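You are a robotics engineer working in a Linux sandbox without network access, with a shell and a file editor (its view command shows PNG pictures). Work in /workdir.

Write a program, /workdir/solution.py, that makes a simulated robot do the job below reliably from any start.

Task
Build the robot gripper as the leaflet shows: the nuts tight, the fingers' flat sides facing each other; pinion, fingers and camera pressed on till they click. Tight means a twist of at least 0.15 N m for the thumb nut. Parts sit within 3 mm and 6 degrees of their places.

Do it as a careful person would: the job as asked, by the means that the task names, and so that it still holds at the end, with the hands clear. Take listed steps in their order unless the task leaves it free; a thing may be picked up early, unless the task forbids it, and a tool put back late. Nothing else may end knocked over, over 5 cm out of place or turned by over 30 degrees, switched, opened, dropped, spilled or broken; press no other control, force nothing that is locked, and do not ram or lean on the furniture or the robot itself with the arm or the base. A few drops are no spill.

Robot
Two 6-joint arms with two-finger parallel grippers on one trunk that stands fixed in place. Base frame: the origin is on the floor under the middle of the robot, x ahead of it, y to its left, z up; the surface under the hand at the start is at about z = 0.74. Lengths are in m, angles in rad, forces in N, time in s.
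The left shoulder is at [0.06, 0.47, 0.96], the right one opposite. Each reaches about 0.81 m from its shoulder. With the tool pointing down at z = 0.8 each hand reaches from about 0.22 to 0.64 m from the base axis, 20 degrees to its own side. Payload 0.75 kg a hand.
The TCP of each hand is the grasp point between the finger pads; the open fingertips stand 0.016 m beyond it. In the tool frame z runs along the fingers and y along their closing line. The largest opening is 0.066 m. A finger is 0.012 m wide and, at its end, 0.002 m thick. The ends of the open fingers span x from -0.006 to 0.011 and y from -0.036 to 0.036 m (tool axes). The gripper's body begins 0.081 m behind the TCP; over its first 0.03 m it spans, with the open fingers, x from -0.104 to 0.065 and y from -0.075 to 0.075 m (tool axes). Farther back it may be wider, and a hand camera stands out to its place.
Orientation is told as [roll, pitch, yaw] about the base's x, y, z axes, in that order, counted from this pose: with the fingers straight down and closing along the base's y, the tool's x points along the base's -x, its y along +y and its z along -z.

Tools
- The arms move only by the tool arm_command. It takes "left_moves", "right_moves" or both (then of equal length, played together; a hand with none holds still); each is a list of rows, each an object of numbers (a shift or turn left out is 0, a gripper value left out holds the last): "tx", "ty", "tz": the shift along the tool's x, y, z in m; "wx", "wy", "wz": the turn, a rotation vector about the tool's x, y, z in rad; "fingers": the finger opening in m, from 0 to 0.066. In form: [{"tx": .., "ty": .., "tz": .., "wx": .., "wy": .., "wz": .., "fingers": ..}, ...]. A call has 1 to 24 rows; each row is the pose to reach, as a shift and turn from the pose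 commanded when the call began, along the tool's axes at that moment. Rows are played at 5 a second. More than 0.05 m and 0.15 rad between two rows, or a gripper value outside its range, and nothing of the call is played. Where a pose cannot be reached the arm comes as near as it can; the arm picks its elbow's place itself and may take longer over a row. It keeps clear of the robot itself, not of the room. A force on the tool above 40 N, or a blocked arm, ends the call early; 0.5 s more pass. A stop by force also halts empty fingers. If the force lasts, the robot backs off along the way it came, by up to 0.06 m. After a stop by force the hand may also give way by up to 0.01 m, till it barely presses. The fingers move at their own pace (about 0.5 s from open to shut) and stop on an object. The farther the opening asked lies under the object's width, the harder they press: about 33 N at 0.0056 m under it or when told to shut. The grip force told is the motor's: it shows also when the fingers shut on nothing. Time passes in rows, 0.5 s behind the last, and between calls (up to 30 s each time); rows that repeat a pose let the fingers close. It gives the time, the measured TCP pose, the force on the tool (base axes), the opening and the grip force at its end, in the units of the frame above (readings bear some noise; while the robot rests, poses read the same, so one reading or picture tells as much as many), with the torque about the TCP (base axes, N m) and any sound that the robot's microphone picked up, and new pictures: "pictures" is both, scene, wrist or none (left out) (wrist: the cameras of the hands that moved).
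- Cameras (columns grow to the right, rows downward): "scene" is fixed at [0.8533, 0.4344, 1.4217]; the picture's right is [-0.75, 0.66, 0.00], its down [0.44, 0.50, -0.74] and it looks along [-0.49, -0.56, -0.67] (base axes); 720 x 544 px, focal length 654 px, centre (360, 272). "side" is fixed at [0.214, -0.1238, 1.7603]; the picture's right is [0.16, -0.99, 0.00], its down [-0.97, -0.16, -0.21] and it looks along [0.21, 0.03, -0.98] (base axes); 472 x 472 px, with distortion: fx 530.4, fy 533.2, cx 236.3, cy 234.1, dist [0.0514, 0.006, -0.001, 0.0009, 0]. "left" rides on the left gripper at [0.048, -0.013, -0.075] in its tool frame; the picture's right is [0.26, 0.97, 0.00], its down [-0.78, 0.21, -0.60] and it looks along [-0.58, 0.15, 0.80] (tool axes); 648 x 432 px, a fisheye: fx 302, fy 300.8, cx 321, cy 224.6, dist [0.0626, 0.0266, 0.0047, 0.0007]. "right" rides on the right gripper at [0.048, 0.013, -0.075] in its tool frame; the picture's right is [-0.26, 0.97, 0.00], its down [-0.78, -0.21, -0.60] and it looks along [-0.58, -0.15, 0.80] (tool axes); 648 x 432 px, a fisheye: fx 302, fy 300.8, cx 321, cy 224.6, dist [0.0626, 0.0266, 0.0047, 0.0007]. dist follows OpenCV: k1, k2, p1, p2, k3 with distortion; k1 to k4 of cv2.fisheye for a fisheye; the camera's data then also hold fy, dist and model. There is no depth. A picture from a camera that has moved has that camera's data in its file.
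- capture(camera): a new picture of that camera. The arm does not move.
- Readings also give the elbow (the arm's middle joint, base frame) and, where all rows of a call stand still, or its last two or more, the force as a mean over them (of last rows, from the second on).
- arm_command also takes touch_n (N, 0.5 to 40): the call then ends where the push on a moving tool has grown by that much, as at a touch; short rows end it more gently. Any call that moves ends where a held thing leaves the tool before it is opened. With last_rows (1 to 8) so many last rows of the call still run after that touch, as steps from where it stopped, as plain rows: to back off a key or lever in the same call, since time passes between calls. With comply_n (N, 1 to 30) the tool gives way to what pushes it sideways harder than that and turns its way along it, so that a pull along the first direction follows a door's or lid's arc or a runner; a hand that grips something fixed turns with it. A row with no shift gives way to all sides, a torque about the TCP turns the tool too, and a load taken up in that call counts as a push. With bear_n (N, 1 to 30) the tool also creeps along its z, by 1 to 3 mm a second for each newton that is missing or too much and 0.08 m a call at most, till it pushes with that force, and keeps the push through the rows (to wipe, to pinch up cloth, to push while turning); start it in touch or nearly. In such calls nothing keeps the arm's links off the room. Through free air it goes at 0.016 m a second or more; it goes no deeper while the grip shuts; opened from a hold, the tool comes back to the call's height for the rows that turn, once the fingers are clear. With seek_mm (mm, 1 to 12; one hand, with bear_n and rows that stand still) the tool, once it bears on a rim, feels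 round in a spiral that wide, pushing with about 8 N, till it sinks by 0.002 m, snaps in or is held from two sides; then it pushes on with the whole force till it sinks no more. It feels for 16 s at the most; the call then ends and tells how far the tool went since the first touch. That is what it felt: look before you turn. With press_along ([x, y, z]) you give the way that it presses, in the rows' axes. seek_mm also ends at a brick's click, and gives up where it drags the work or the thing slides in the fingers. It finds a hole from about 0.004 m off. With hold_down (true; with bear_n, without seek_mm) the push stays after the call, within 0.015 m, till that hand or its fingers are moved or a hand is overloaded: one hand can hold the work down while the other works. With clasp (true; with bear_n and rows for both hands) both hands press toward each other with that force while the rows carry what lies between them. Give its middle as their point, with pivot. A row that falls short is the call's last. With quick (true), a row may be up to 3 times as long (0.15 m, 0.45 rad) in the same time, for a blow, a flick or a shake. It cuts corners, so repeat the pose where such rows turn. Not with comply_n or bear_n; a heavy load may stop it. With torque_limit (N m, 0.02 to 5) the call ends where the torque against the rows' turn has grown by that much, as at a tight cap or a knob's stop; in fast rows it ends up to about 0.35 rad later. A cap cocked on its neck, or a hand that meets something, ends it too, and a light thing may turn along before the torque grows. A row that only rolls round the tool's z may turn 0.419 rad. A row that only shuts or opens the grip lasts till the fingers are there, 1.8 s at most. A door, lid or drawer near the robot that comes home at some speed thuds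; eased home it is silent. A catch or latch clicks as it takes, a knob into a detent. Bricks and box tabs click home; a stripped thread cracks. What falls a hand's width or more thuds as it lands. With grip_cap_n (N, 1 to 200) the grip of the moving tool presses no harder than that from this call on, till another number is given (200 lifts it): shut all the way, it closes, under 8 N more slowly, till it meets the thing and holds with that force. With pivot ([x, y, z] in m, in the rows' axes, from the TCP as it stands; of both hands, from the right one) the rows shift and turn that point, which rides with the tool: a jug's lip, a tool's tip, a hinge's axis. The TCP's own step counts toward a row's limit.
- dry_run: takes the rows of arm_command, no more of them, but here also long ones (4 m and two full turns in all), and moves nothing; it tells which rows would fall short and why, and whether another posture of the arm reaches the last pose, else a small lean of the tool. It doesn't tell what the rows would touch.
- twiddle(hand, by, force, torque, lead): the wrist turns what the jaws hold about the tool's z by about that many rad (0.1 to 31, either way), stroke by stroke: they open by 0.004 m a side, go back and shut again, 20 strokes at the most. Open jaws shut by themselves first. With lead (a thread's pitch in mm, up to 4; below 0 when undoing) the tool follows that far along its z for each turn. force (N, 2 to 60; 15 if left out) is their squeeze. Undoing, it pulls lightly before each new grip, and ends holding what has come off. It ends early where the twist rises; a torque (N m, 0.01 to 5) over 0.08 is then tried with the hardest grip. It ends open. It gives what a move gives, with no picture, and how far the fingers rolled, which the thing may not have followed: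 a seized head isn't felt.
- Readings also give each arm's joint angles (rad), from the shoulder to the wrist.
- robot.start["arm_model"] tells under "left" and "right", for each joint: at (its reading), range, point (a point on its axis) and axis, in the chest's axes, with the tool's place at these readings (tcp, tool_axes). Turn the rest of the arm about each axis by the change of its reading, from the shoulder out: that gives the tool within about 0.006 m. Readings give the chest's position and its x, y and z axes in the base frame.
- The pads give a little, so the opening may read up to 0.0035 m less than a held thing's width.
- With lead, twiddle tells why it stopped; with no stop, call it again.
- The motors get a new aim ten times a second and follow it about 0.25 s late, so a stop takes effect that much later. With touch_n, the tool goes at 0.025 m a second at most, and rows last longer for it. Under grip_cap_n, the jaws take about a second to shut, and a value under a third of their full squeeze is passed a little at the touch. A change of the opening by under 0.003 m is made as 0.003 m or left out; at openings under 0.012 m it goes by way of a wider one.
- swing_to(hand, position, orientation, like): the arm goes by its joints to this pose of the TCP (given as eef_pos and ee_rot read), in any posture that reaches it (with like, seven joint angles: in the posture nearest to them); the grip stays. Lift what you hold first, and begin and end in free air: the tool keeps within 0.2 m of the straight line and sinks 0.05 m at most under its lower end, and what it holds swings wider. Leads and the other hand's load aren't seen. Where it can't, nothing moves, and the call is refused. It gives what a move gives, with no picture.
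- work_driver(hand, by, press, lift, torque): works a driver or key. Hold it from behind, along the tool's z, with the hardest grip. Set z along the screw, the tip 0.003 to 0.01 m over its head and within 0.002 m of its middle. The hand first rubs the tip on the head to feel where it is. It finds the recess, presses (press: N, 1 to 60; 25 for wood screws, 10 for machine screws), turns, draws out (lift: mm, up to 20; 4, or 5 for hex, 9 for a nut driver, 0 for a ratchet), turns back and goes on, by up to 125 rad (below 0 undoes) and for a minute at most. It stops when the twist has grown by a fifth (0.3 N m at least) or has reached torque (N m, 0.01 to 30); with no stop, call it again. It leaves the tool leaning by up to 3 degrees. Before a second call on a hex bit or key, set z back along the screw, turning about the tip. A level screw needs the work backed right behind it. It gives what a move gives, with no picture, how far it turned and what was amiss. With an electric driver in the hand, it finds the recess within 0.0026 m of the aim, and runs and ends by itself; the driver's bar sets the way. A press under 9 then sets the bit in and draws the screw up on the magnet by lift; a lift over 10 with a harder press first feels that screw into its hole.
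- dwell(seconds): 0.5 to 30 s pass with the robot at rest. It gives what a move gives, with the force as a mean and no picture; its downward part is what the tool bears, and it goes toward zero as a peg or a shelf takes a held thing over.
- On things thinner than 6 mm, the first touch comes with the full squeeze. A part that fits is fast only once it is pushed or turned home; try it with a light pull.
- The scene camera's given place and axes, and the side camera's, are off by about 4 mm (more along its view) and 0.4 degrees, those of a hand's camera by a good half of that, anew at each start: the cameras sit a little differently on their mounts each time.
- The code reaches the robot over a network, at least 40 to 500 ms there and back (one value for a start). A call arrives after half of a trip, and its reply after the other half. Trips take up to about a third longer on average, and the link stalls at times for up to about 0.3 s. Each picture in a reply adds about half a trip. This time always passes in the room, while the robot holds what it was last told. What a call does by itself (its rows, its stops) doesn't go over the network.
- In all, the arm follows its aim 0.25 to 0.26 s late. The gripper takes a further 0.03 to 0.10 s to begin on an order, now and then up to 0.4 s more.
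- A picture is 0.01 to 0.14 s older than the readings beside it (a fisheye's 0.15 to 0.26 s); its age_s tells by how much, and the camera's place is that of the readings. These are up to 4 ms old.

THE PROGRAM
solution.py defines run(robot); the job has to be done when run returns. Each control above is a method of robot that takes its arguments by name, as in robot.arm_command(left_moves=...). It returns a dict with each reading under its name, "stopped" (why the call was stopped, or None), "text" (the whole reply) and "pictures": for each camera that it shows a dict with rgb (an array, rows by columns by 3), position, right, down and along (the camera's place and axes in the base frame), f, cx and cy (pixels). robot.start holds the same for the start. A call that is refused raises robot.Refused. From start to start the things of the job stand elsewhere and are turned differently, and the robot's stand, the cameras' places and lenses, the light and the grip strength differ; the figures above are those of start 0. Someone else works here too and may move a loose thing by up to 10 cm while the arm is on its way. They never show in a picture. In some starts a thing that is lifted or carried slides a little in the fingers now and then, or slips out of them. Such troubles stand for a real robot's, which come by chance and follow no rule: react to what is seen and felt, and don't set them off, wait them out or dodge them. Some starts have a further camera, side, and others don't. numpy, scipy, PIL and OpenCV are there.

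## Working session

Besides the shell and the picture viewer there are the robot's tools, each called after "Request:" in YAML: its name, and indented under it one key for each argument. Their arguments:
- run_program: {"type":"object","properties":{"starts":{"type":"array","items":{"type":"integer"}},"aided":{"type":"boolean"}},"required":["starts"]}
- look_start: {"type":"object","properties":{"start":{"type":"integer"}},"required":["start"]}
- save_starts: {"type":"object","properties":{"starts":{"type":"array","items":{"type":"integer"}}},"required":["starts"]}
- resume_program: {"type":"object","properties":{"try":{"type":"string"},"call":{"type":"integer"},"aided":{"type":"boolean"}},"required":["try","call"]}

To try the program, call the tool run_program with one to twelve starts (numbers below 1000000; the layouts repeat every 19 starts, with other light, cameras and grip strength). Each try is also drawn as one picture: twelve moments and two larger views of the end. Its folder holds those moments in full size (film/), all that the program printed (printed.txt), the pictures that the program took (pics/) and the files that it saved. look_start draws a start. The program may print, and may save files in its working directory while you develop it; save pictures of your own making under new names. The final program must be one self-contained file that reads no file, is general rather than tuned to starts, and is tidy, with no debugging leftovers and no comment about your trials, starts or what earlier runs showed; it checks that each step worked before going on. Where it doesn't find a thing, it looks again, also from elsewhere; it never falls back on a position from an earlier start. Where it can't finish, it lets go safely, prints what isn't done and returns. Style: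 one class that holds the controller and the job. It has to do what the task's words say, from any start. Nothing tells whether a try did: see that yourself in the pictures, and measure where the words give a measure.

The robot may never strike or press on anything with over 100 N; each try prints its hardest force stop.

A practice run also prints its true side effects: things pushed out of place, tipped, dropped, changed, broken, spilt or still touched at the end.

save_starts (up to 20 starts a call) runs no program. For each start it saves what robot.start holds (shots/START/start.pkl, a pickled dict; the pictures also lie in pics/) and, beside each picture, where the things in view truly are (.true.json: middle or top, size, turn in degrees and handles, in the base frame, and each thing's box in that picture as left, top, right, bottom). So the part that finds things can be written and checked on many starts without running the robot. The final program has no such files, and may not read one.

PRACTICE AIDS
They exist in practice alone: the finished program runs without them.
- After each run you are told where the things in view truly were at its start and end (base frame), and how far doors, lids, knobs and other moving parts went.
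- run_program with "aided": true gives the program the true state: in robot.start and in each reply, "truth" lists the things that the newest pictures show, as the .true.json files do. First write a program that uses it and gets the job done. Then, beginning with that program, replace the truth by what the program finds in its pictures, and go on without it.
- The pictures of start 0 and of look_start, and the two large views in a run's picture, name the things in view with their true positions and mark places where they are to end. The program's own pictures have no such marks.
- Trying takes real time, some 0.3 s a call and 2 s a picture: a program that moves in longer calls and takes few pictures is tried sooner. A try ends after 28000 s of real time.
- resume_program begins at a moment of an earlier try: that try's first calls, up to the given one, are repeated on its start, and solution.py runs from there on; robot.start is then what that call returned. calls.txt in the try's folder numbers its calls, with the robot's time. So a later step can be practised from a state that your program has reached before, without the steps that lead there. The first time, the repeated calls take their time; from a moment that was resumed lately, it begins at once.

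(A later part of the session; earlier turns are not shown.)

```bash
cd /workdir; cat dev/exp.py; cat dev/ed.py; ls dev
```

```text
import sys; sys.path.insert(0,'/workdir/dev')
from dbg import *
import dbg,traceback,resource
cv2.setNumThreads(1)
Top=[v for v in vars(dbg._top).values() if isinstance(v,type) and issubclass(v,Core)]; Top=max(Top,key=lambda c:len(c.__mro__))
class Proxy:
    def __init__(s,r,n=0): s.r,s.n,s.start,s.Refused=r,n,r.start,r.Refused
    def __getattr__(s,k):
        f=getattr(s.r,k)
        def g(*a,**kw):
            s.n+=1
            try: r=f(*a,**kw)
            except s.Refused as e: open('calls.log','a').write('%d %s REFUSED %s\n'%(s.n,k,e)); raise
            if 'text' in r:
                t=[l for l in r['text'].split('\n') if l and not l.startswith(('left_','right_','chest','time_s','right joints allow','left joints allow'))]
                open('calls.log','a').write('%d %.1f %s %s\n'%(s.n,r.get('time_s',0),k,t or ''))
            return r
        return g
def r1(x,k=1e3): return (np.asarray(x)*k).round(1)
class Dev(Top):
    pic=0; hp=0
    def hand_view(s,arm,picture=None):
        v=Top.hand_view(s,arm,picture); v.rgb=np.asarray(s.reply['pictures'][arm.name]['rgb']); return v
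    def shot(s,tag,view,groups,camera=None,**k):
        s.pic+=1
        try: cv2.imwrite('%03d_%s.jpg'%(s.pic,tag),overlay(view,groups,camera,**k)[...,::-1],[1,88])
        except Exception as e: s.say('no shot',e)
        return '#%d'%s.pic
    def say(s,*a):
        t=' '.join(str(x) for x in ('[%d %.0f]'%(s.robot.n,s.reply['time_s']),*a)); open('log.txt','a').write(t+'\n')
    def heard(s):
        return sorted(set(l[:70] for l in s.reply['text'].split('\n') if l and not l.startswith(('left_','right_','chest','time','stops so far','right joints allow','left joints allow','Pictures','pictures')))) or ''
    def rel(s,p): return (move(inverse(s.base)@p.pose,p.kind.shape.middle)*1e3).round()
    def asm(s,b): return [(sh,b@N) for sh,N in s.assembly()]
    def lg(s,arm): return ((s.lag(arm)-leads(arm,arm.q)[0])*1e3).round().astype(int)
    def note(s,tag,*a):
        if tag=='inspect': v,p,r=a; s.say(tag,p.kind.name,'%.2f rival %.2f tilt %.0f'%(p.score,r,np.degrees(np.arccos(np.clip(p.pose[2,2],-1,1)))),s.rel(p),s.shot(tag,v,[[(p.kind.shape,p.pose)]]))
        elif tag=='anchor': s.say(tag,a[0].name,a[0].anchored,s.lg(a[0]))
        elif tag=='base': s.say(tag,'%.2f %d'%(a[1].support,a[1].count))
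        elif tag=='geometry': s.geo='rms %.2f'%np.sqrt(np.mean(a[1]**2))
        elif tag=='survey': s.say(tag,len(a[0]))
        elif tag=='ready': s.say(tag,s.geo,pr(s.base).round(1),len(s.parts),[(p.kind.name,round(p.score,2)) for p in s.parts if p.score<0.75]); s.save('ready')
        elif tag=='open end': s.say(tag,'%.2f'%a[1],a[2])
        elif tag=='move': p,P=a; s.say('MOVE',p.kind.name,P.arm.name,'final' if P.final else 'down',[round(np.degrees(np.arccos(min(1,-(M@P.grip)[2,2])))) for M in (p.pose,P.place)],'elbow',[round(backward(P.arm.shoulder,M@P.grip)[2],2) for M in (p.pose,P.place)],'w %.0f'%(P.width*1e3),r1(move(P.grip,PADS)))
        elif tag=='hover': v,f,p=a; s.say(tag,'%.2f'%f.score,pr(inverse(p.pose)@f.pose).round(1),s.shot(tag,v,[[(f.kind.shape,f.pose)]]))
        elif tag=='down': s.say(tag,pr(inverse(a[1])@a[0].tool).round(1))
        elif tag=='shut': s.say(tag,a[0].name,pr(inverse(a[1])@a[0].tool).round(1),'open %.1f of %.1f'%(a[0].opening*1e3,a[2].width*1e3),s.reply[a[0].name+'_grip_force'])
        elif tag=='hold': v,arm,f=a; c=contrast(v,arm.mount,arm.load.kind.shape,f.pose,arm.load.kind.colour); s.say(' ',tag,'sup %.2f n %d in %.2f'%(f.support,f.count,c.inside),pr(inverse(arm.load.hold)@f.pose).round(1),s.shot(tag,v,[[(arm.load.kind.shape,f.pose)]],arm.mount))
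        elif tag=='assembly':
            v,f,g=a; L=v.arm.load; s.last_asm=f.support
            s.say(' ',tag,'sup %.2f n %d'%(f.support,f.count),pr(inverse(s.base)@f.pose).round(1),s.shot(tag,v,[s.asm(f.pose)]+([[(L.kind.shape,v.tool@L.hold)]] if L else [])))
        elif tag=='slider': v,b,k,f,B,y,cn,sm=a; s.say(' ',tag,k,'y %.0f fill %.0f/%d sup %.2f n %d'%(y*1e3,sm,cn,f.support,f.count),r1(move(f.pose,PEG*(1,k,1))-PEG*(1,k,1)),r1(turn_vector(f.pose[:3,:3]),57.3),s.shot(tag,v,[[(sh,b@f.pose@N) for sh,N in B]]))
        elif tag=='try': job,e,arm,aside=a; s.say('TRY',job.step.name,job.landings,r1(e[:2]),'aim',r1(aside),'z %.1f'%((e[2]-job.step.depth)*1e3),r1(e[3:],57.3),'enc %.1f'%(arm.tool[2,3]*1e3),'Fz',arm.force[2],'bias',r1(job.bias[:3]),s.heard())
        elif tag=='sink': s.say('SINK','left %.1f'%(a[2]*1e3),'F',a[1].force,s.lg(a[1]),s.heard())
        elif tag=='press': s.say('PRESS',a[2],'dz %.1f'%(a[3]*1e3),'F',a[1].force,s.heard())
        elif tag=='home': job,e,arm=a; s.say('HOME',r1(e[:3]),r1(e[3:],57.3),'F',arm.force,'snap' in s.sounds)
        elif tag=='nudge': s.say('NUDGE',a[0].name,r1(a[1]),'ahead',r1(a[2]),'open',r1(a[0].opening),s.heard())
        elif tag=='started': s.say('STARTED',r1(a[1][:3]),a[2],s.heard())
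        elif tag=='turned': s.say(' ',tag,(a[1] or '')[:60],'twist %.2f'%a[2],s.lg(a[0]),a[0].force,s.reply[a[0].name+'_wrist_torque'])
        elif tag=='creep': s.say(' ',tag,a[1],'twist %.2f'%a[2],'q5 %.3f'%a[0].q[5],s.lg(a[0]),s.reply[a[0].name+'_wrist_torque'],'%.1f'%(a[0].opening*1e3),s.heard())
        elif tag=='stroke': st,arm,d,n,tight=a; s.say('STROKE',arm.name,'tilt %.0f'%np.degrees(np.arccos(min(1,-arm.tool[2,2]))),d,'of',n-1,'turns %.2f'%(st.turned/6.283),tight,'%.1f'%(arm.opening*1e3))
        elif tag=='placed':
            v,p,f,b,fill=a; s.say('PLACED',p.kind.name,'sup %.2f n %d fill %.2f'%(f.support,f.count,fill),r1(move(f.pose,p.kind.shape.middle)-move(p.place,p.kind.shape.middle)),r1(turn_vector(f.pose[:3,:3]@p.goal[:3,:3].T),57.3),s.shot(tag,v,[[(p.kind.shape,b@f.pose)]]))
        elif tag=='fetched': s.save('held%d'%s.no(a[0]))
        elif tag=='trouble':
            s.say('TROUBLE',a[0] if isinstance(a[0],Trouble) else 'EXC '+traceback.format_exc()); s.troubles=getattr(s,'troubles',0)+1
            if s.troubles>s.most_troubles: raise SystemExit
        elif tag=='done': s.say('DONE',s.no(a[0]),a[0].name,'cpu %.0f'%time.process_time(),'mem',resource.getrusage(0).ru_maxrss//1024); s.save('done%d'%s.no(a[0])); s.after(s.no(a[0]))
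        elif tag=='log': s.say(*a)
    most_troubles=8; last=99
    def after(s,i):
        if i>=s.last: raise SystemExit
    def no(s,st): return [x is st for x in s.steps].index(True)
    def save(s,name):
        r,rep=s.robot,s.reply; s.robot=None; s.reply={k:v for k,v in rep.items() if k!='pictures'}
        G={k:v.grips for k,v in s.kit.items()}
        for k in s.kit.values(): k.grips=None
        pickle.dump((r.n,s.__dict__),open('ck_%s.pkl'%name,'wb')); s.robot,s.reply=r,rep; s.say('ck',name,r.n)
        for k,v in s.kit.items(): v.grips=G[k]
def restore(robot,path,cls=Dev):
    n,d=pickle.load(open(path,'rb')); c=cls.__new__(cls); c.__dict__.update(d); c.robot=Proxy(robot,n)
    for k,v in make_kit().items(): c.kit[k].__dict__.update(v.__dict__)
    for a,b in zip(c.steps,steps_of_leaflet()): a.depth=b.depth; a.number=b.number; a.__dict__.setdefault('doubts',0); a.__dict__.setdefault('turned',0)
    c.base_shape,c.base_red=base_shape(); c.fixtures=fixture_shapes(); c.trouble=None
    c.troubles=0
    for p in c.parts: p.__dict__.setdefault('handy',False)
    if 'time_s' in robot.start: c.take_readings(robot.start)
    return c
def load_ck(path):
    n,d=pickle.load(open(path,'rb')); c=Dev.__new__(Dev); c.__dict__.update(d); return c
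def guarded(c,f):
    try: f()
    except SystemExit: pass
    except Exception: c.say('CRASH',traceback.format_exc()); print('CRASH',traceback.format_exc()[-300:])
    print('done',sum(s.done for s in c.steps),'troubles',getattr(c,'troubles',0),'calls',c.robot.n,'time %.0f'%c.reply['time_s'])

def go_on(c):
    def f():
        for arm in c.arms:
            if arm.load and arm.load.job:
                try: c.finish_part(arm,arm.load.job)
                except Trouble as e: c.note('trouble',e); c.persist(c.recover)
        c.finish(c.build())
    guarded(c,f)
def sub(f,a,b,n=1):
    s=open('/workdir/src/'+f).read(); assert s.count(a)>=1,(f,a); open('/workdir/src/'+f,'w').write(s.replace(a,b) if n==0 else s.replace(a,b,n))
def method(f,name,new,indent='    '):
    import re
    s=open('/workdir/src/'+f).read(); a=s.index('\n'+indent+'def %s('%name)+1
    m=re.search(r'\n+(?=%s(def |# ---)|[A-Za-z#])'%indent,s[a+5:]); b=a+5+m.start() if m else len(s.rstrip('\n'))
    new=new.strip('\n')
    if not new: b+=len(m.group(0)) if m else 0
    open('/workdir/src/'+f,'w').write(s[:a]+new+s[b:])
__pycache__
ba0.py
cal.pkl
cal.py
cal2.py
cal3.py
cal4.py
col1.py
col2.py
crops.py
dbg.py
dims.py
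ed.py
exp.py
f1.py
f2.py
f3.py
f4.py
fg0.py
fg1.npy
fg1.py
fg2.pkl
fg2.py
fg3.pkl
fg3.py
fx.py
geo.py
id1.py
lf.py
lib.py
parts.py
plot.py
sheet.py
t_close.py
t_dim.py
t_fail.py
t_hold.py
t_mount.py
t_p2.py
t_pad.py
t_pad2.py
t_plan.py
t_sag.py
t_show.py
t_stock.py
t_z.py
top.py
```

```bash
cd /workdir; cat src/a_geo.py src/b_vision.py | cut -c1-220
```

```text
import itertools
from types import SimpleNamespace as Rec
import cv2
import numpy as np
from scipy.optimize import least_squares
from scipy.spatial import ConvexHull
from scipy.spatial.transform import Rotation

MM = 0.001
UP = np.array([0.0, 0.0, 1.0])


# ---------------------------------------------------------------- rigid motions

def unit(v):
    v = np.asarray(v, float)
    return v / (np.linalg.norm(v, axis=-1, keepdims=True) + 1e-12)


def turn(w):
    """Rotation matrix of a rotation vector."""
    return cv2.Rodrigues(np.array(w, float))[0]


def turn_vector(R):
    return Rotation.from_matrix(R).as_rotvec()


def angle_of(R):
    return float(np.arccos(np.clip((np.trace(R[:3, :3]) - 1) / 2, -1, 1)))


def rot_x(a):
    return turn([a, 0, 0])


def rot_y(a):
    return turn([0, a, 0])


def rot_z(a):
    return turn([0, 0, a])


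def pose(R=None, p=None):
    M = np.eye(4)
    if R is not None:
        M[:3, :3] = R
    if p is not None:
        M[:3, 3] = p
    return M


def shift(p):
    return pose(None, p)


def inverse(M):
    return np.linalg.inv(M)


def move(M, points):
    return np.asarray(points) @ M[:3, :3].T + M[:3, 3]


def twist(x):
    """Pose of a six-vector: shift, then rotation vector."""
    return pose(turn(x[3:6]), x[:3])


def twist_of(M):
    return np.r_[M[:3, 3], turn_vector(M[:3, :3])]


# ---------------------------------------------------------------- cameras

def lens_of(picture):
    return Rec(f=np.array([picture['f'], picture.get('fy', picture['f'])]),
               c=np.array([picture['cx'], picture['cy']]),
               k=np.array(picture.get('dist', np.zeros(5)), float),
               fisheye=picture.get('model') == 'fisheye')


def place_of(picture):
    u, _, vt = np.linalg.svd(np.array([picture['right'], picture['down'], picture['along']], float).T)
    return pose(u @ vt, picture['position'])


def project(lens, points):
    """Pixels of points given in the camera's axes."""
    x, y, z, k = points[..., 0], points[..., 1], points[..., 2], lens.k
    if lens.fisheye:
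        r = np.hypot(x, y) + 1e-12
        t = np.arctan2(r, z)
        s = t * t
        g = t * (1 + s * (k[0] + s * (k[1] + s * (k[2] + s * k[3])))) / r
        return np.stack([x * g, y * g], -1) * lens.f + lens.c
    z = np.maximum(z, 1e-3)
    x, y = x / z, y / z
    s = x * x + y * y
    g = 1 + s * (k[0] + s * (k[1] + s * k[4]))
    return np.stack([x * g + 2 * k[2] * x * y + k[3] * (s + 2 * x * x),
                     y * g + k[2] * (s + 2 * y * y) + 2 * k[3] * x * y], -1) * lens.f + lens.c


def rays(lens, pixels):
    """Unit rays, in the camera's axes, through pixels."""
    q, k = (np.asarray(pixels, float) - lens.c) / lens.f, lens.k
    if lens.fisheye:
        d = np.linalg.norm(q, axis=-1) + 1e-12
        t = d.copy()
        for _ in range(6):
            s = t * t
            t = t - ((t * (1 + s * (k[0] + s * (k[1] + s * (k[2] + s * k[3])))) - d)
                     / (1 + s * (3 * k[0] + s * (5 * k[1] + s * (7 * k[2] + s * 9 * k[3])))))
        return np.concatenate([q * (np.sin(t) / d)[..., None], np.cos(t)[..., None]], -1)
    v = np.concatenate([q, np.ones(q.shape[:-1] + (1,))], -1)
    for _ in range(6):
        v[..., :2] += q - (project(lens, v) - lens.c) / lens.f
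    return unit(v)


def pixel_jacobian(lens, points):
    """Pixels, and their derivatives by the points (n, 2, 3)."""
    px = project(lens, points)
    return px, np.stack([(project(lens, points + 1e-6 * e) - px) * 1e6 for e in np.eye(3)], -1)


def sample(image, px):
    """Bilinear samples of an image at an (n, m, 2) array of pixels."""
    return cv2.remap(image, px.astype(np.float32), None, cv2.INTER_LINEAR, borderMode=cv2.BORDER_REPLICATE)


# ---------------------------------------------------------------- shapes (given in mm, kept in m)

def outline(x0, x1, y0, y1, z, r=0.0):
    """A rectangle at height z, with corners rounded by r."""
    corners = [(x1 - r, y1 - r), (x0 + r, y1 - r), (x0 + r, y0 + r), (x1 - r, y0 + r)]
    arc = np.linspace(0, np.pi / 2, 5) if r else [0.0]
    return np.array([(x + r * np.cos(a + i * np.pi / 2), y + r * np.sin(a + i * np.pi / 2), z)
                     for i, (x, y) in enumerate(corners) for a in arc])


def circle(x, y, z, r, n=24):
    a = np.arange(n) * 2 * np.pi / n
    r = r * 2 / (1 + np.cos(np.pi / n))
    return np.stack([x + r * np.cos(a), y + r * np.sin(a), np.full(n, float(z))], -1)


def block(x0, x1, y0, y1, z0, z1, r=0.0):
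    return outline(x0, x1, y0, y1, z0, r), outline(x0, x1, y0, y1, z1, r)


def rod(x, y, r, z0, z1, r1=None):
    return circle(x, y, z0, r), circle(x, y, z1, r if r1 is None else r1)


def frame(outer, inner, z0, z1):
    """Four walls between two rectangles (x0, x1, y0, y1)."""
    (a, b, c, d), (e, f, g, h) = outer, inner
    return [block(a, e, c, d, z0, z1), block(f, b, c, d, z0, z1),
            block(a, b, c, g, z0, z1), block(a, b, h, d, z0, z1)]


def depth_in(shape, points):
    """How far points lie inside a shape; outside, minus a lower bound of their distance."""
    h = points @ shape.normals.T - shape.offsets
    return -np.maximum.reduceat(h, shape.starts, axis=-1).min(-1)


def make_shape(solids, rings=(), step=1.0, colours=()):
    """A body of convex solids (bottom and top polygon each), with points along all its edges.

    rings are rims of holes: (polygon, sign of the z normal of the face they lie in).
    colours: the body's main colour, then others that it shows or may be taken for."""
    vertices, normals, offsets, starts, edges = [], [], [], [], []
    for low, high in solids:
        n, first = len(low), len(vertices)
        vertices += [*low, *high]
        side = unit(np.cross(np.roll(low, -1, 0) - low + np.roll(high, -1, 0) - high,
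                             high - low + np.roll(high - low, -1, 0)))
        starts.append(len(normals))
        normals += [*side, -UP, UP]
        offsets += [*(side * low).sum(1), -low[0, 2], high[0, 2]]
        for i in range(n):
            j = (i + 1) % n
            edges += [(first + i, first + j, side[i], -UP, 0), (first + n + i, first + n + j, side[i], UP, 0),
                      (first + i, first + n + i, side[i], side[i - 1], int(side[i] @ side[i - 1] > 0.9))]
    for ring, sign in rings:
        n, first = len(ring), len(vertices)
        vertices += [*ring]
        edges += [(first + i, first + (i + 1) % n, sign * UP, sign * UP, 2) for i in range(n)]
    V = np.array(vertices) * MM
    shape = Rec(corners=np.vstack([np.vstack(s) for s in solids]) * MM, normals=np.array(normals),
                offsets=np.array(offsets) * MM, starts=np.array(starts), colours=colours)
    ends = np.cumsum([0] + [2 * len(low) for low, _ in solids])
    shape.slices = [slice(i, j) for i, j in zip(ends, ends[1:])]
    low, high = shape.corners.min(0), shape.corners.max(0)
    shape.low, shape.high = low, high
    shape.middle, shape.radius = (low + high) / 2, np.linalg.norm(high - low) / 2
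    a, b, n1, n2, kind = (np.array(column) for column in zip(*edges))
    count = np.maximum(1, np.round(np.linalg.norm(V[b] - V[a], axis=1) / (step * MM))).astype(int)
    edge = np.repeat(np.arange(len(a)), count)
    along = np.concatenate([(np.arange(c) + 0.5) / c for c in count])[:, None]
    a, b, n1, n2, kind = a[edge], b[edge], n1[edge], n2[edge], kind[edge]
    P = V[a] * (1 - along) + V[b] * along
    inside = sum(depth_in(shape, P + 0.05 * MM * (i * n1 + j * n2)) > 0 for i in (-1, 1) for j in (-1, 1))
    keep = (kind == 2) | np.where(kind == 1, depth_in(shape, P + 0.05 * MM * (n1 + n2)) < 0, inside % 2 == 1)
    keep[np.setdiff1d(np.flatnonzero(keep), np.flatnonzero(keep)[
        np.unique(np.round(P[keep] / (0.3 * step * MM)), axis=0, return_index=True)[1]])] = False
    shape.points, shape.tangents = P[keep], unit(V[b] - V[a])[keep]
    shape.n1, shape.n2, shape.kind, shape.edge = n1[keep], n2[keep], kind[keep], edge[keep]
    shape.convex = (inside == 1)[keep] | (shape.kind == 1)
    return shape


def entry(shape, eye, ways, skin=0.0):
    """In multiples of some ways, how far from an eye they meet a shape (all in its axes); infinite where they miss."""
    out = np.full(len(ways), np.inf, np.float32)
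    near = np.linalg.norm(np.cross(unit(ways), shape.middle - eye), axis=1) < shape.radius + abs(skin)
    if near.any():
        slope = (ways[near] @ shape.normals.T).astype(np.float32)
        slope[np.abs(slope) < 1e-9] = 1e-9
        t = (shape.offsets - skin - shape.normals @ eye).astype(np.float32) / slope
        enter = np.maximum.reduceat(np.where(slope < 0, t, np.float32(0)), shape.starts, axis=1)
        leave = np.minimum.reduceat(np.where(slope > 0, t, np.float32(np.inf)), shape.starts, axis=1)
        out[near] = np.where(enter < leave, enter, np.inf).min(1)
    return out


def entries(things, eye, ways):
    """The same for each of some (shape, pose)."""
    return np.array([entry(shape, (eye - M[:3, 3]) @ M[:3, :3], ways @ M[:3, :3]) for shape, M in things])


def blocked(shape, eye, points, skin=0.15 * MM):
    """Which points the shape hides from the eye (all in the shape's axes)."""
    return entry(shape, eye, points - eye, skin) < 1
from a_geo import *


# ---------------------------------------------------------------- pictures

MAT_COLOUR = np.array([150, 180, 205], np.float32)


def make_view(picture):
    """A picture with its lens and place; covers are (shape, pose in the camera's axes, margin) of what hides it."""
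    image = cv2.GaussianBlur(np.asarray(picture['rgb']).astype(np.float32), (0, 0), 0.7)
    return Rec(image=image, lens=lens_of(picture), camera=place_of(picture), gain=np.ones(3, np.float32),
               covers=[], arm=None)


def in_picture(view, points):
    """Pixels of points given in the camera's axes, and which of them lie in the picture."""
    px = project(view.lens, points)
    h, w = view.image.shape[:2]
    inside = (points[..., 2] > 0.01) & (px > 3).all(-1) & (px < (w - 4, h - 4)).all(-1)
    if view.lens.fisheye:
        inside &= np.linalg.norm(px - view.lens.c, axis=-1) < 0.54 * w
    return px, inside


def likeness(rgb, colour):
    """From -1 to 1: how well balanced pixels match one of the kit's colours."""
    logs = np.log(rgb + 8)
    u, v, light = logs[..., 0] - logs[..., 1], logs[..., 2] - logs[..., 1], rgb.max(-1)
    tests = {
        'red': lambda: [(u - 0.55) / 0.25, (v + 0.55) / 0.2],
        'blue': lambda: [(v - 0.4) / 0.12],
        'yellow': lambda: [(-v - 0.9 * u - 0.32) / 0.1, (0.36 - 0.15 * v - u) / 0.08],
        'orange': lambda: [(u - 0.34 + 0.15 * v) / 0.08, (-v - 0.35) / 0.15],
        'black': lambda: [(np.maximum(58, 118 - 190 * np.abs(u - v)) - light) / 15, (0.4 - np.abs(u)) / 0.1],
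        'grey': lambda: [(np.clip(300 - 1300 * np.abs(u - v + 0.04), 58, 165) - light) / 15, (0.3 - np.abs(u)) / 0.1],
        'white': lambda: [(light - 90) / 20, (u - v + 0.14) / 0.07, (0.28 - u + v) / 0.07],
        'mat': lambda: [(light - 100) / 20, (v - u - 0.17) / 0.06, (0.55 - v + u) / 0.1],
    }
    return np.clip(np.minimum.reduce(tests[colour]()), -1, 1).astype(np.float32)


def seen_edges(view, shape, M, covers):
    """Indices of the edge points that a view shows of a shape at M; poses are in the camera's axes."""
    eye = inverse(M)[:3, 3]
    d = unit(eye - shape.points)
    f1, f2 = (d * shape.n1).sum(1), (d * shape.n2).sum(1)
    facing = np.where(shape.kind == 1, f1 * f2 < 0, np.maximum(f1, f2) > 0.03)
    i = np.flatnonzero(facing | ~shape.convex & (shape.kind == 0))
    i = i[in_picture(view, move(M, shape.points[i]))[1]]
    for other, N, margin in covers:
        back = inverse(N)
        i = i[~blocked(other, back[:3, 3], move(back @ M, shape.points[i]), -margin)]
    return i[~blocked(shape, eye, shape.points[i])]


def contour_sides(shape, eye, i):
    """For edge points on a shape's contour the direction out of it, for the others zero."""
    across = unit(np.cross(shape.tangents[i], shape.points[i] - eye))
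    hit = [blocked(shape, eye, eye + 3 * (shape.points[i] + s * 0.5 * MM * across - eye), 0) for s in (-1, 1)]
    return across * (hit[0].astype(float) - hit[1])[:, None]


def edge_lines(view, points, tangents):
    """Pixels of edge points (camera's axes), the edges' normals there, and the pixels gained along them per metre."""
    px, J = pixel_jacobian(view.lens, points)
    t = unit(np.einsum('nij,nj->ni', J, tangents))
    normal = np.stack([-t[:, 1], t[:, 0]], -1)
    return px, normal, np.einsum('ni,nij->nj', normal, J)


def edge_offsets(view, px, normal, edge, sigma):
    """For each point the offset of the picture's likeliest edge along its normal, and that edge's strength."""
    reach = np.ceil(2.5 * sigma)
    s = np.arange(-reach - 1, reach + 1.01, 0.5)
    colours = sample(view.image, px[:, None] + normal[:, None] * s[None, :, None]) * view.gain
    level = colours.mean(-1)[:, 2:-2]
    colours = (colours / 128) ** 1.4 * 91
    slope = colours[:, 2:] - colours[:, :-2]
    total, count = slope.copy(), np.ones(len(px))
    for k in (1, 2):
        same = edge[k:] == edge[:-k]
        total[k:][same] += slope[:-k][same]
        total[:-k][same] += slope[k:][same]
        count[k:] += same
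        count[:-k] += same
    g = np.sqrt((total ** 2).sum(-1)) / count[:, None]
    left, mid, right, s = g[:, :-2], g[:, 1:-1], g[:, 2:], s[2:-2]
    strength = mid ** 2 / (mid ** 2 + 0.4 * (level + 10) * (level / 128 + 0.01) ** 0.8)
    merit = np.where((mid >= left) & (mid > right), strength * np.exp(-0.5 * (s / sigma) ** 2), 0)
    rows, best = np.arange(len(px)), merit.argmax(1)
    a, b, c = left[rows, best], mid[rows, best], right[rows, best]
    offset = s[best] + 0.25 * np.clip((c - a) / np.maximum(2 * b - a - c, 1e-6), -1, 1)
    return offset, np.where(merit[rows, best] > 0, strength[rows, best], 0)


def colour_offsets(view, px, outward, colour, sigma):
    """For each contour point the offset outward at which the colour ends, and how sharply it does."""
    reach = int(np.ceil(2 * sigma))
    s = np.arange(-reach - 3, reach + 3.01)
    like = likeness(sample(view.image, px[:, None] + outward[:, None] * s[None, :, None]) * view.gain, colour)
    step = (like[:, :-5] + like[:, 1:-4] + like[:, 2:-3] - like[:, 3:-2] - like[:, 4:-1] - like[:, 5:]) / 6
    s = s[2:-3] + 0.5
    best = (step * np.exp(-0.25 * (s / sigma) ** 2)).argmax(1)
    return s[best], np.clip(step[np.arange(len(px)), best], 0, 1)


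def nudged(M, x, about):
    """A pose shifted by x[:3] and turned by x[3:] about a point."""
    R = turn(x[3:])
    return pose(R, about + x[:3] - R @ about) @ M


def fit(bodies, M, sights, spread, sigmas, colour=None, others=()):
    """Refine the pose M of a rigid group of (shape, pose) on the edges in some (view, camera pose).

    spread: how far M may be off, in shift and turn. sigmas: search widths in pixels, round by round;
    with a colour, those over 2 go by that colour's contour. others: (shape, pose) that may stand in front."""
    start, middle = M, move(bodies[0][1], bodies[0][0].middle)
    prior = np.diag(1 / np.asarray(spread, float) ** 2)
    seen, known, support, count = [], np.zeros((6, 6)), 0.0, 0
    for round_, sigma in enumerate(sigmas):
        if round_ % 3 == 0:
            seen = [piece for view, camera in sights for piece in seen_pieces(bodies, M, view, camera, others, colour)]
        about = move(M, middle)
        known, pull, support, count = np.zeros((6, 6)), np.zeros(6), 0.0, 0
        for view, camera, points, tangents, edge, outward in seen:
            to_camera = inverse(camera) @ M
            px, normal, gain = edge_lines(view, move(to_camera, points), tangents @ to_camera[:3, :3].T)
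            if colour and sigma > 2:
                side = np.sign((gain * (outward @ to_camera[:3, :3].T)).sum(1))
                offset, weight = colour_offsets(view, px, normal * side[:, None], colour, sigma)
                offset, weight = offset * side, weight * side ** 2
            else:
                offset, weight = edge_offsets(view, px, normal, edge, sigma)
            support += (weight * np.exp(-0.5 * (offset / 0.7) ** 2)).sum()
            count += len(px)
            weight = weight / (1 + (offset / (0.6 * sigma)) ** 2) / max(2, sigma) ** 2 * 2
            gain = gain @ camera[:3, :3].T
            J = np.hstack([gain, np.cross(move(M, points) - about, gain)])
            known += J.T @ (J * weight[:, None])
            pull += J.T @ (weight * offset)
        gone = np.r_[about - move(start, middle), turn_vector(M[:3, :3] @ start[:3, :3].T)]
        M = nudged(M, np.linalg.solve(known + prior, pull - prior @ gone), about)
    return Rec(pose=M, known=known, support=support / (count + 10), count=count)


def seen_pieces(bodies, M, view, camera, others, colour):
    """The edge points that a view shows of each body of a group, in the group's axes."""
    back = inverse(camera)
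    placed = [(shape, back @ M @ N, 0.3 * MM) for shape, N in bodies]
    front = view.covers + [(shape, back @ N, MM) for shape, N in others]
    for k, (shape, N) in enumerate(bodies):
        i = seen_edges(view, shape, placed[k][1], front + placed[:k] + placed[k + 1:])
        if len(i):
            outward = contour_sides(shape, inverse(placed[k][1])[:3, 3], i) @ N[:3, :3].T if colour else None
            yield view, camera, move(N, shape.points[i]), shape.tangents[i] @ N[:3, :3].T, shape.edge[i], outward


def paint(canvas, shape, M, focal, value=1, grow=0):
    """Draw the silhouette of a shape at M into the middle of a pinhole picture."""
    points = move(M, shape.corners)
    px = points[:, :2] / np.maximum(points[:, 2:], 0.004) * focal + (len(canvas) - 1) / 2
    px = np.clip(px * 16, -3e5, 3e5).astype(np.int32)
    for solid in shape.slices:
        if points[solid, 2].max() > 0.004:
            hull = cv2.convexHull(px[solid])
            cv2.fillConvexPoly(canvas, hull, value, cv2.LINE_8, 4)
            if grow:
                cv2.polylines(canvas, [hull], True, value, 2 * grow, cv2.LINE_8, 4)
    return canvas


def make_patch(view, camera, point, half, size, others=()):
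    """A square pinhole picture round a point, half metres to each side, with a mask of what is not hidden."""
    target = move(inverse(camera), point)
    along = unit(target)
    right = unit(np.cross([0, 1, 0], along))
    axes = pose(np.stack([right, np.cross(along, right), along], 1))
    focal = (size - 1) / 2 * np.linalg.norm(target) / half
    steps = (np.arange(size) - (size - 1) / 2) / focal
    grid = np.stack([*np.meshgrid(steps, steps), np.ones((size, size))], -1)
    px, inside = in_picture(view, grid @ axes[:3, :3].T)
    hidden = np.zeros((size, size), np.uint8)
    for shape, N, _ in view.covers:
        paint(hidden, shape, inverse(axes) @ N, focal, grow=1)
    for shape, N in others:
        paint(hidden, shape, inverse(camera @ axes) @ N, focal)
    return Rec(rgb=sample(view.image, px) * view.gain, free=inside & (hidden == 0), focal=focal, camera=camera @ axes,
               ways=grid.reshape(-1, 3) @ (camera @ axes)[:3, :3].T)


def colour_fills(patch, groups, others):
    """For groups of the same shapes at different poses: how many pixels of a patch would show each group
    against a ground of another colour, and by how many more of these have its colours than not."""
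    eye, colours = patch.camera[:3, 3], [shape.colours[0] for shape, _ in groups[0]]
    ground = entries(others, eye, patch.ways)
    nearest, distance = ground.argmin(0), ground.min(0)
    telling = np.array([patch.free.ravel() & (np.array([colour not in shape.colours for shape, _ in others])[nearest]
                                              | np.isinf(distance)) for colour in colours])
    likes, counts, sums = np.array([likeness(patch.rgb, colour).ravel() for colour in colours]), [], []
    for group in groups:
        own = entries(group, eye, patch.ways)
        shown = (own == own.min(0)) & (own < distance) & telling
        counts.append(shown.sum())
        sums.append(likes[shown].sum())
    return np.array(counts), np.array(sums)


def stencil(shape, M, focal, size):
    """A shape's silhouette and a narrow band round it."""
    inner = paint(np.zeros((size, size), np.uint8), shape, M, focal)
    inner = cv2.erode(inner, np.ones((2, 2), np.uint8), anchor=(0, 0)) | cv2.erode(inner, np.ones((2, 2), np.uint8))
    return inner.astype(np.float32), (cv2.dilate(inner, np.ones((7, 7), np.uint8)) - inner).astype(np.float32)


def match_outlines(patch, colour, shape, poses, size):
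    """Slide the silhouette of each pose over a patch; gives (contrast, pose turned to its best place)."""
    like = likeness(patch.rgb, colour) * patch.free
    eye, back, found = patch.camera[:3, 3], inverse(patch.camera), []
    for M in poses:
        inner, band = stencil(shape, back @ M, patch.focal, size)
        weights = inner / (inner.sum() + 1) - band / (band.sum() + 1)
        _, best, _, place = cv2.minMaxLoc(cv2.matchTemplate(like, weights, cv2.TM_CCORR))
        off = (np.array(place) - (len(like) - size) / 2) / patch.focal
        middle = move(M, shape.middle)
        ray = patch.camera[:3, :3] @ np.r_[off, 1]
        found.append((best / 2, M, eye + unit(ray) * np.linalg.norm(middle - eye) - middle))
    return sorted(found, key=lambda item: -item[0])


def contrast(view, camera, shape, M, colour, others=()):
    """From -1 to 1, how well a shape at M fills a blot of its colour; and how much of it is in sight."""
    patch = make_patch(view, camera, move(M, shape.middle), 1.25 * shape.radius, 96, others)
    inner, band = stencil(shape, inverse(patch.camera) @ M, patch.focal, 96)
    like, inner_seen, band_seen = likeness(patch.rgb, colour), inner * patch.free, band * patch.free
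    return Rec(inside=(like * inner_seen).sum() / (inner_seen.sum() + 5), seen=inner_seen.sum() / (inner.sum() + 1),
               outside=(like * band_seen).sum() / (band_seen.sum() + 5))
```

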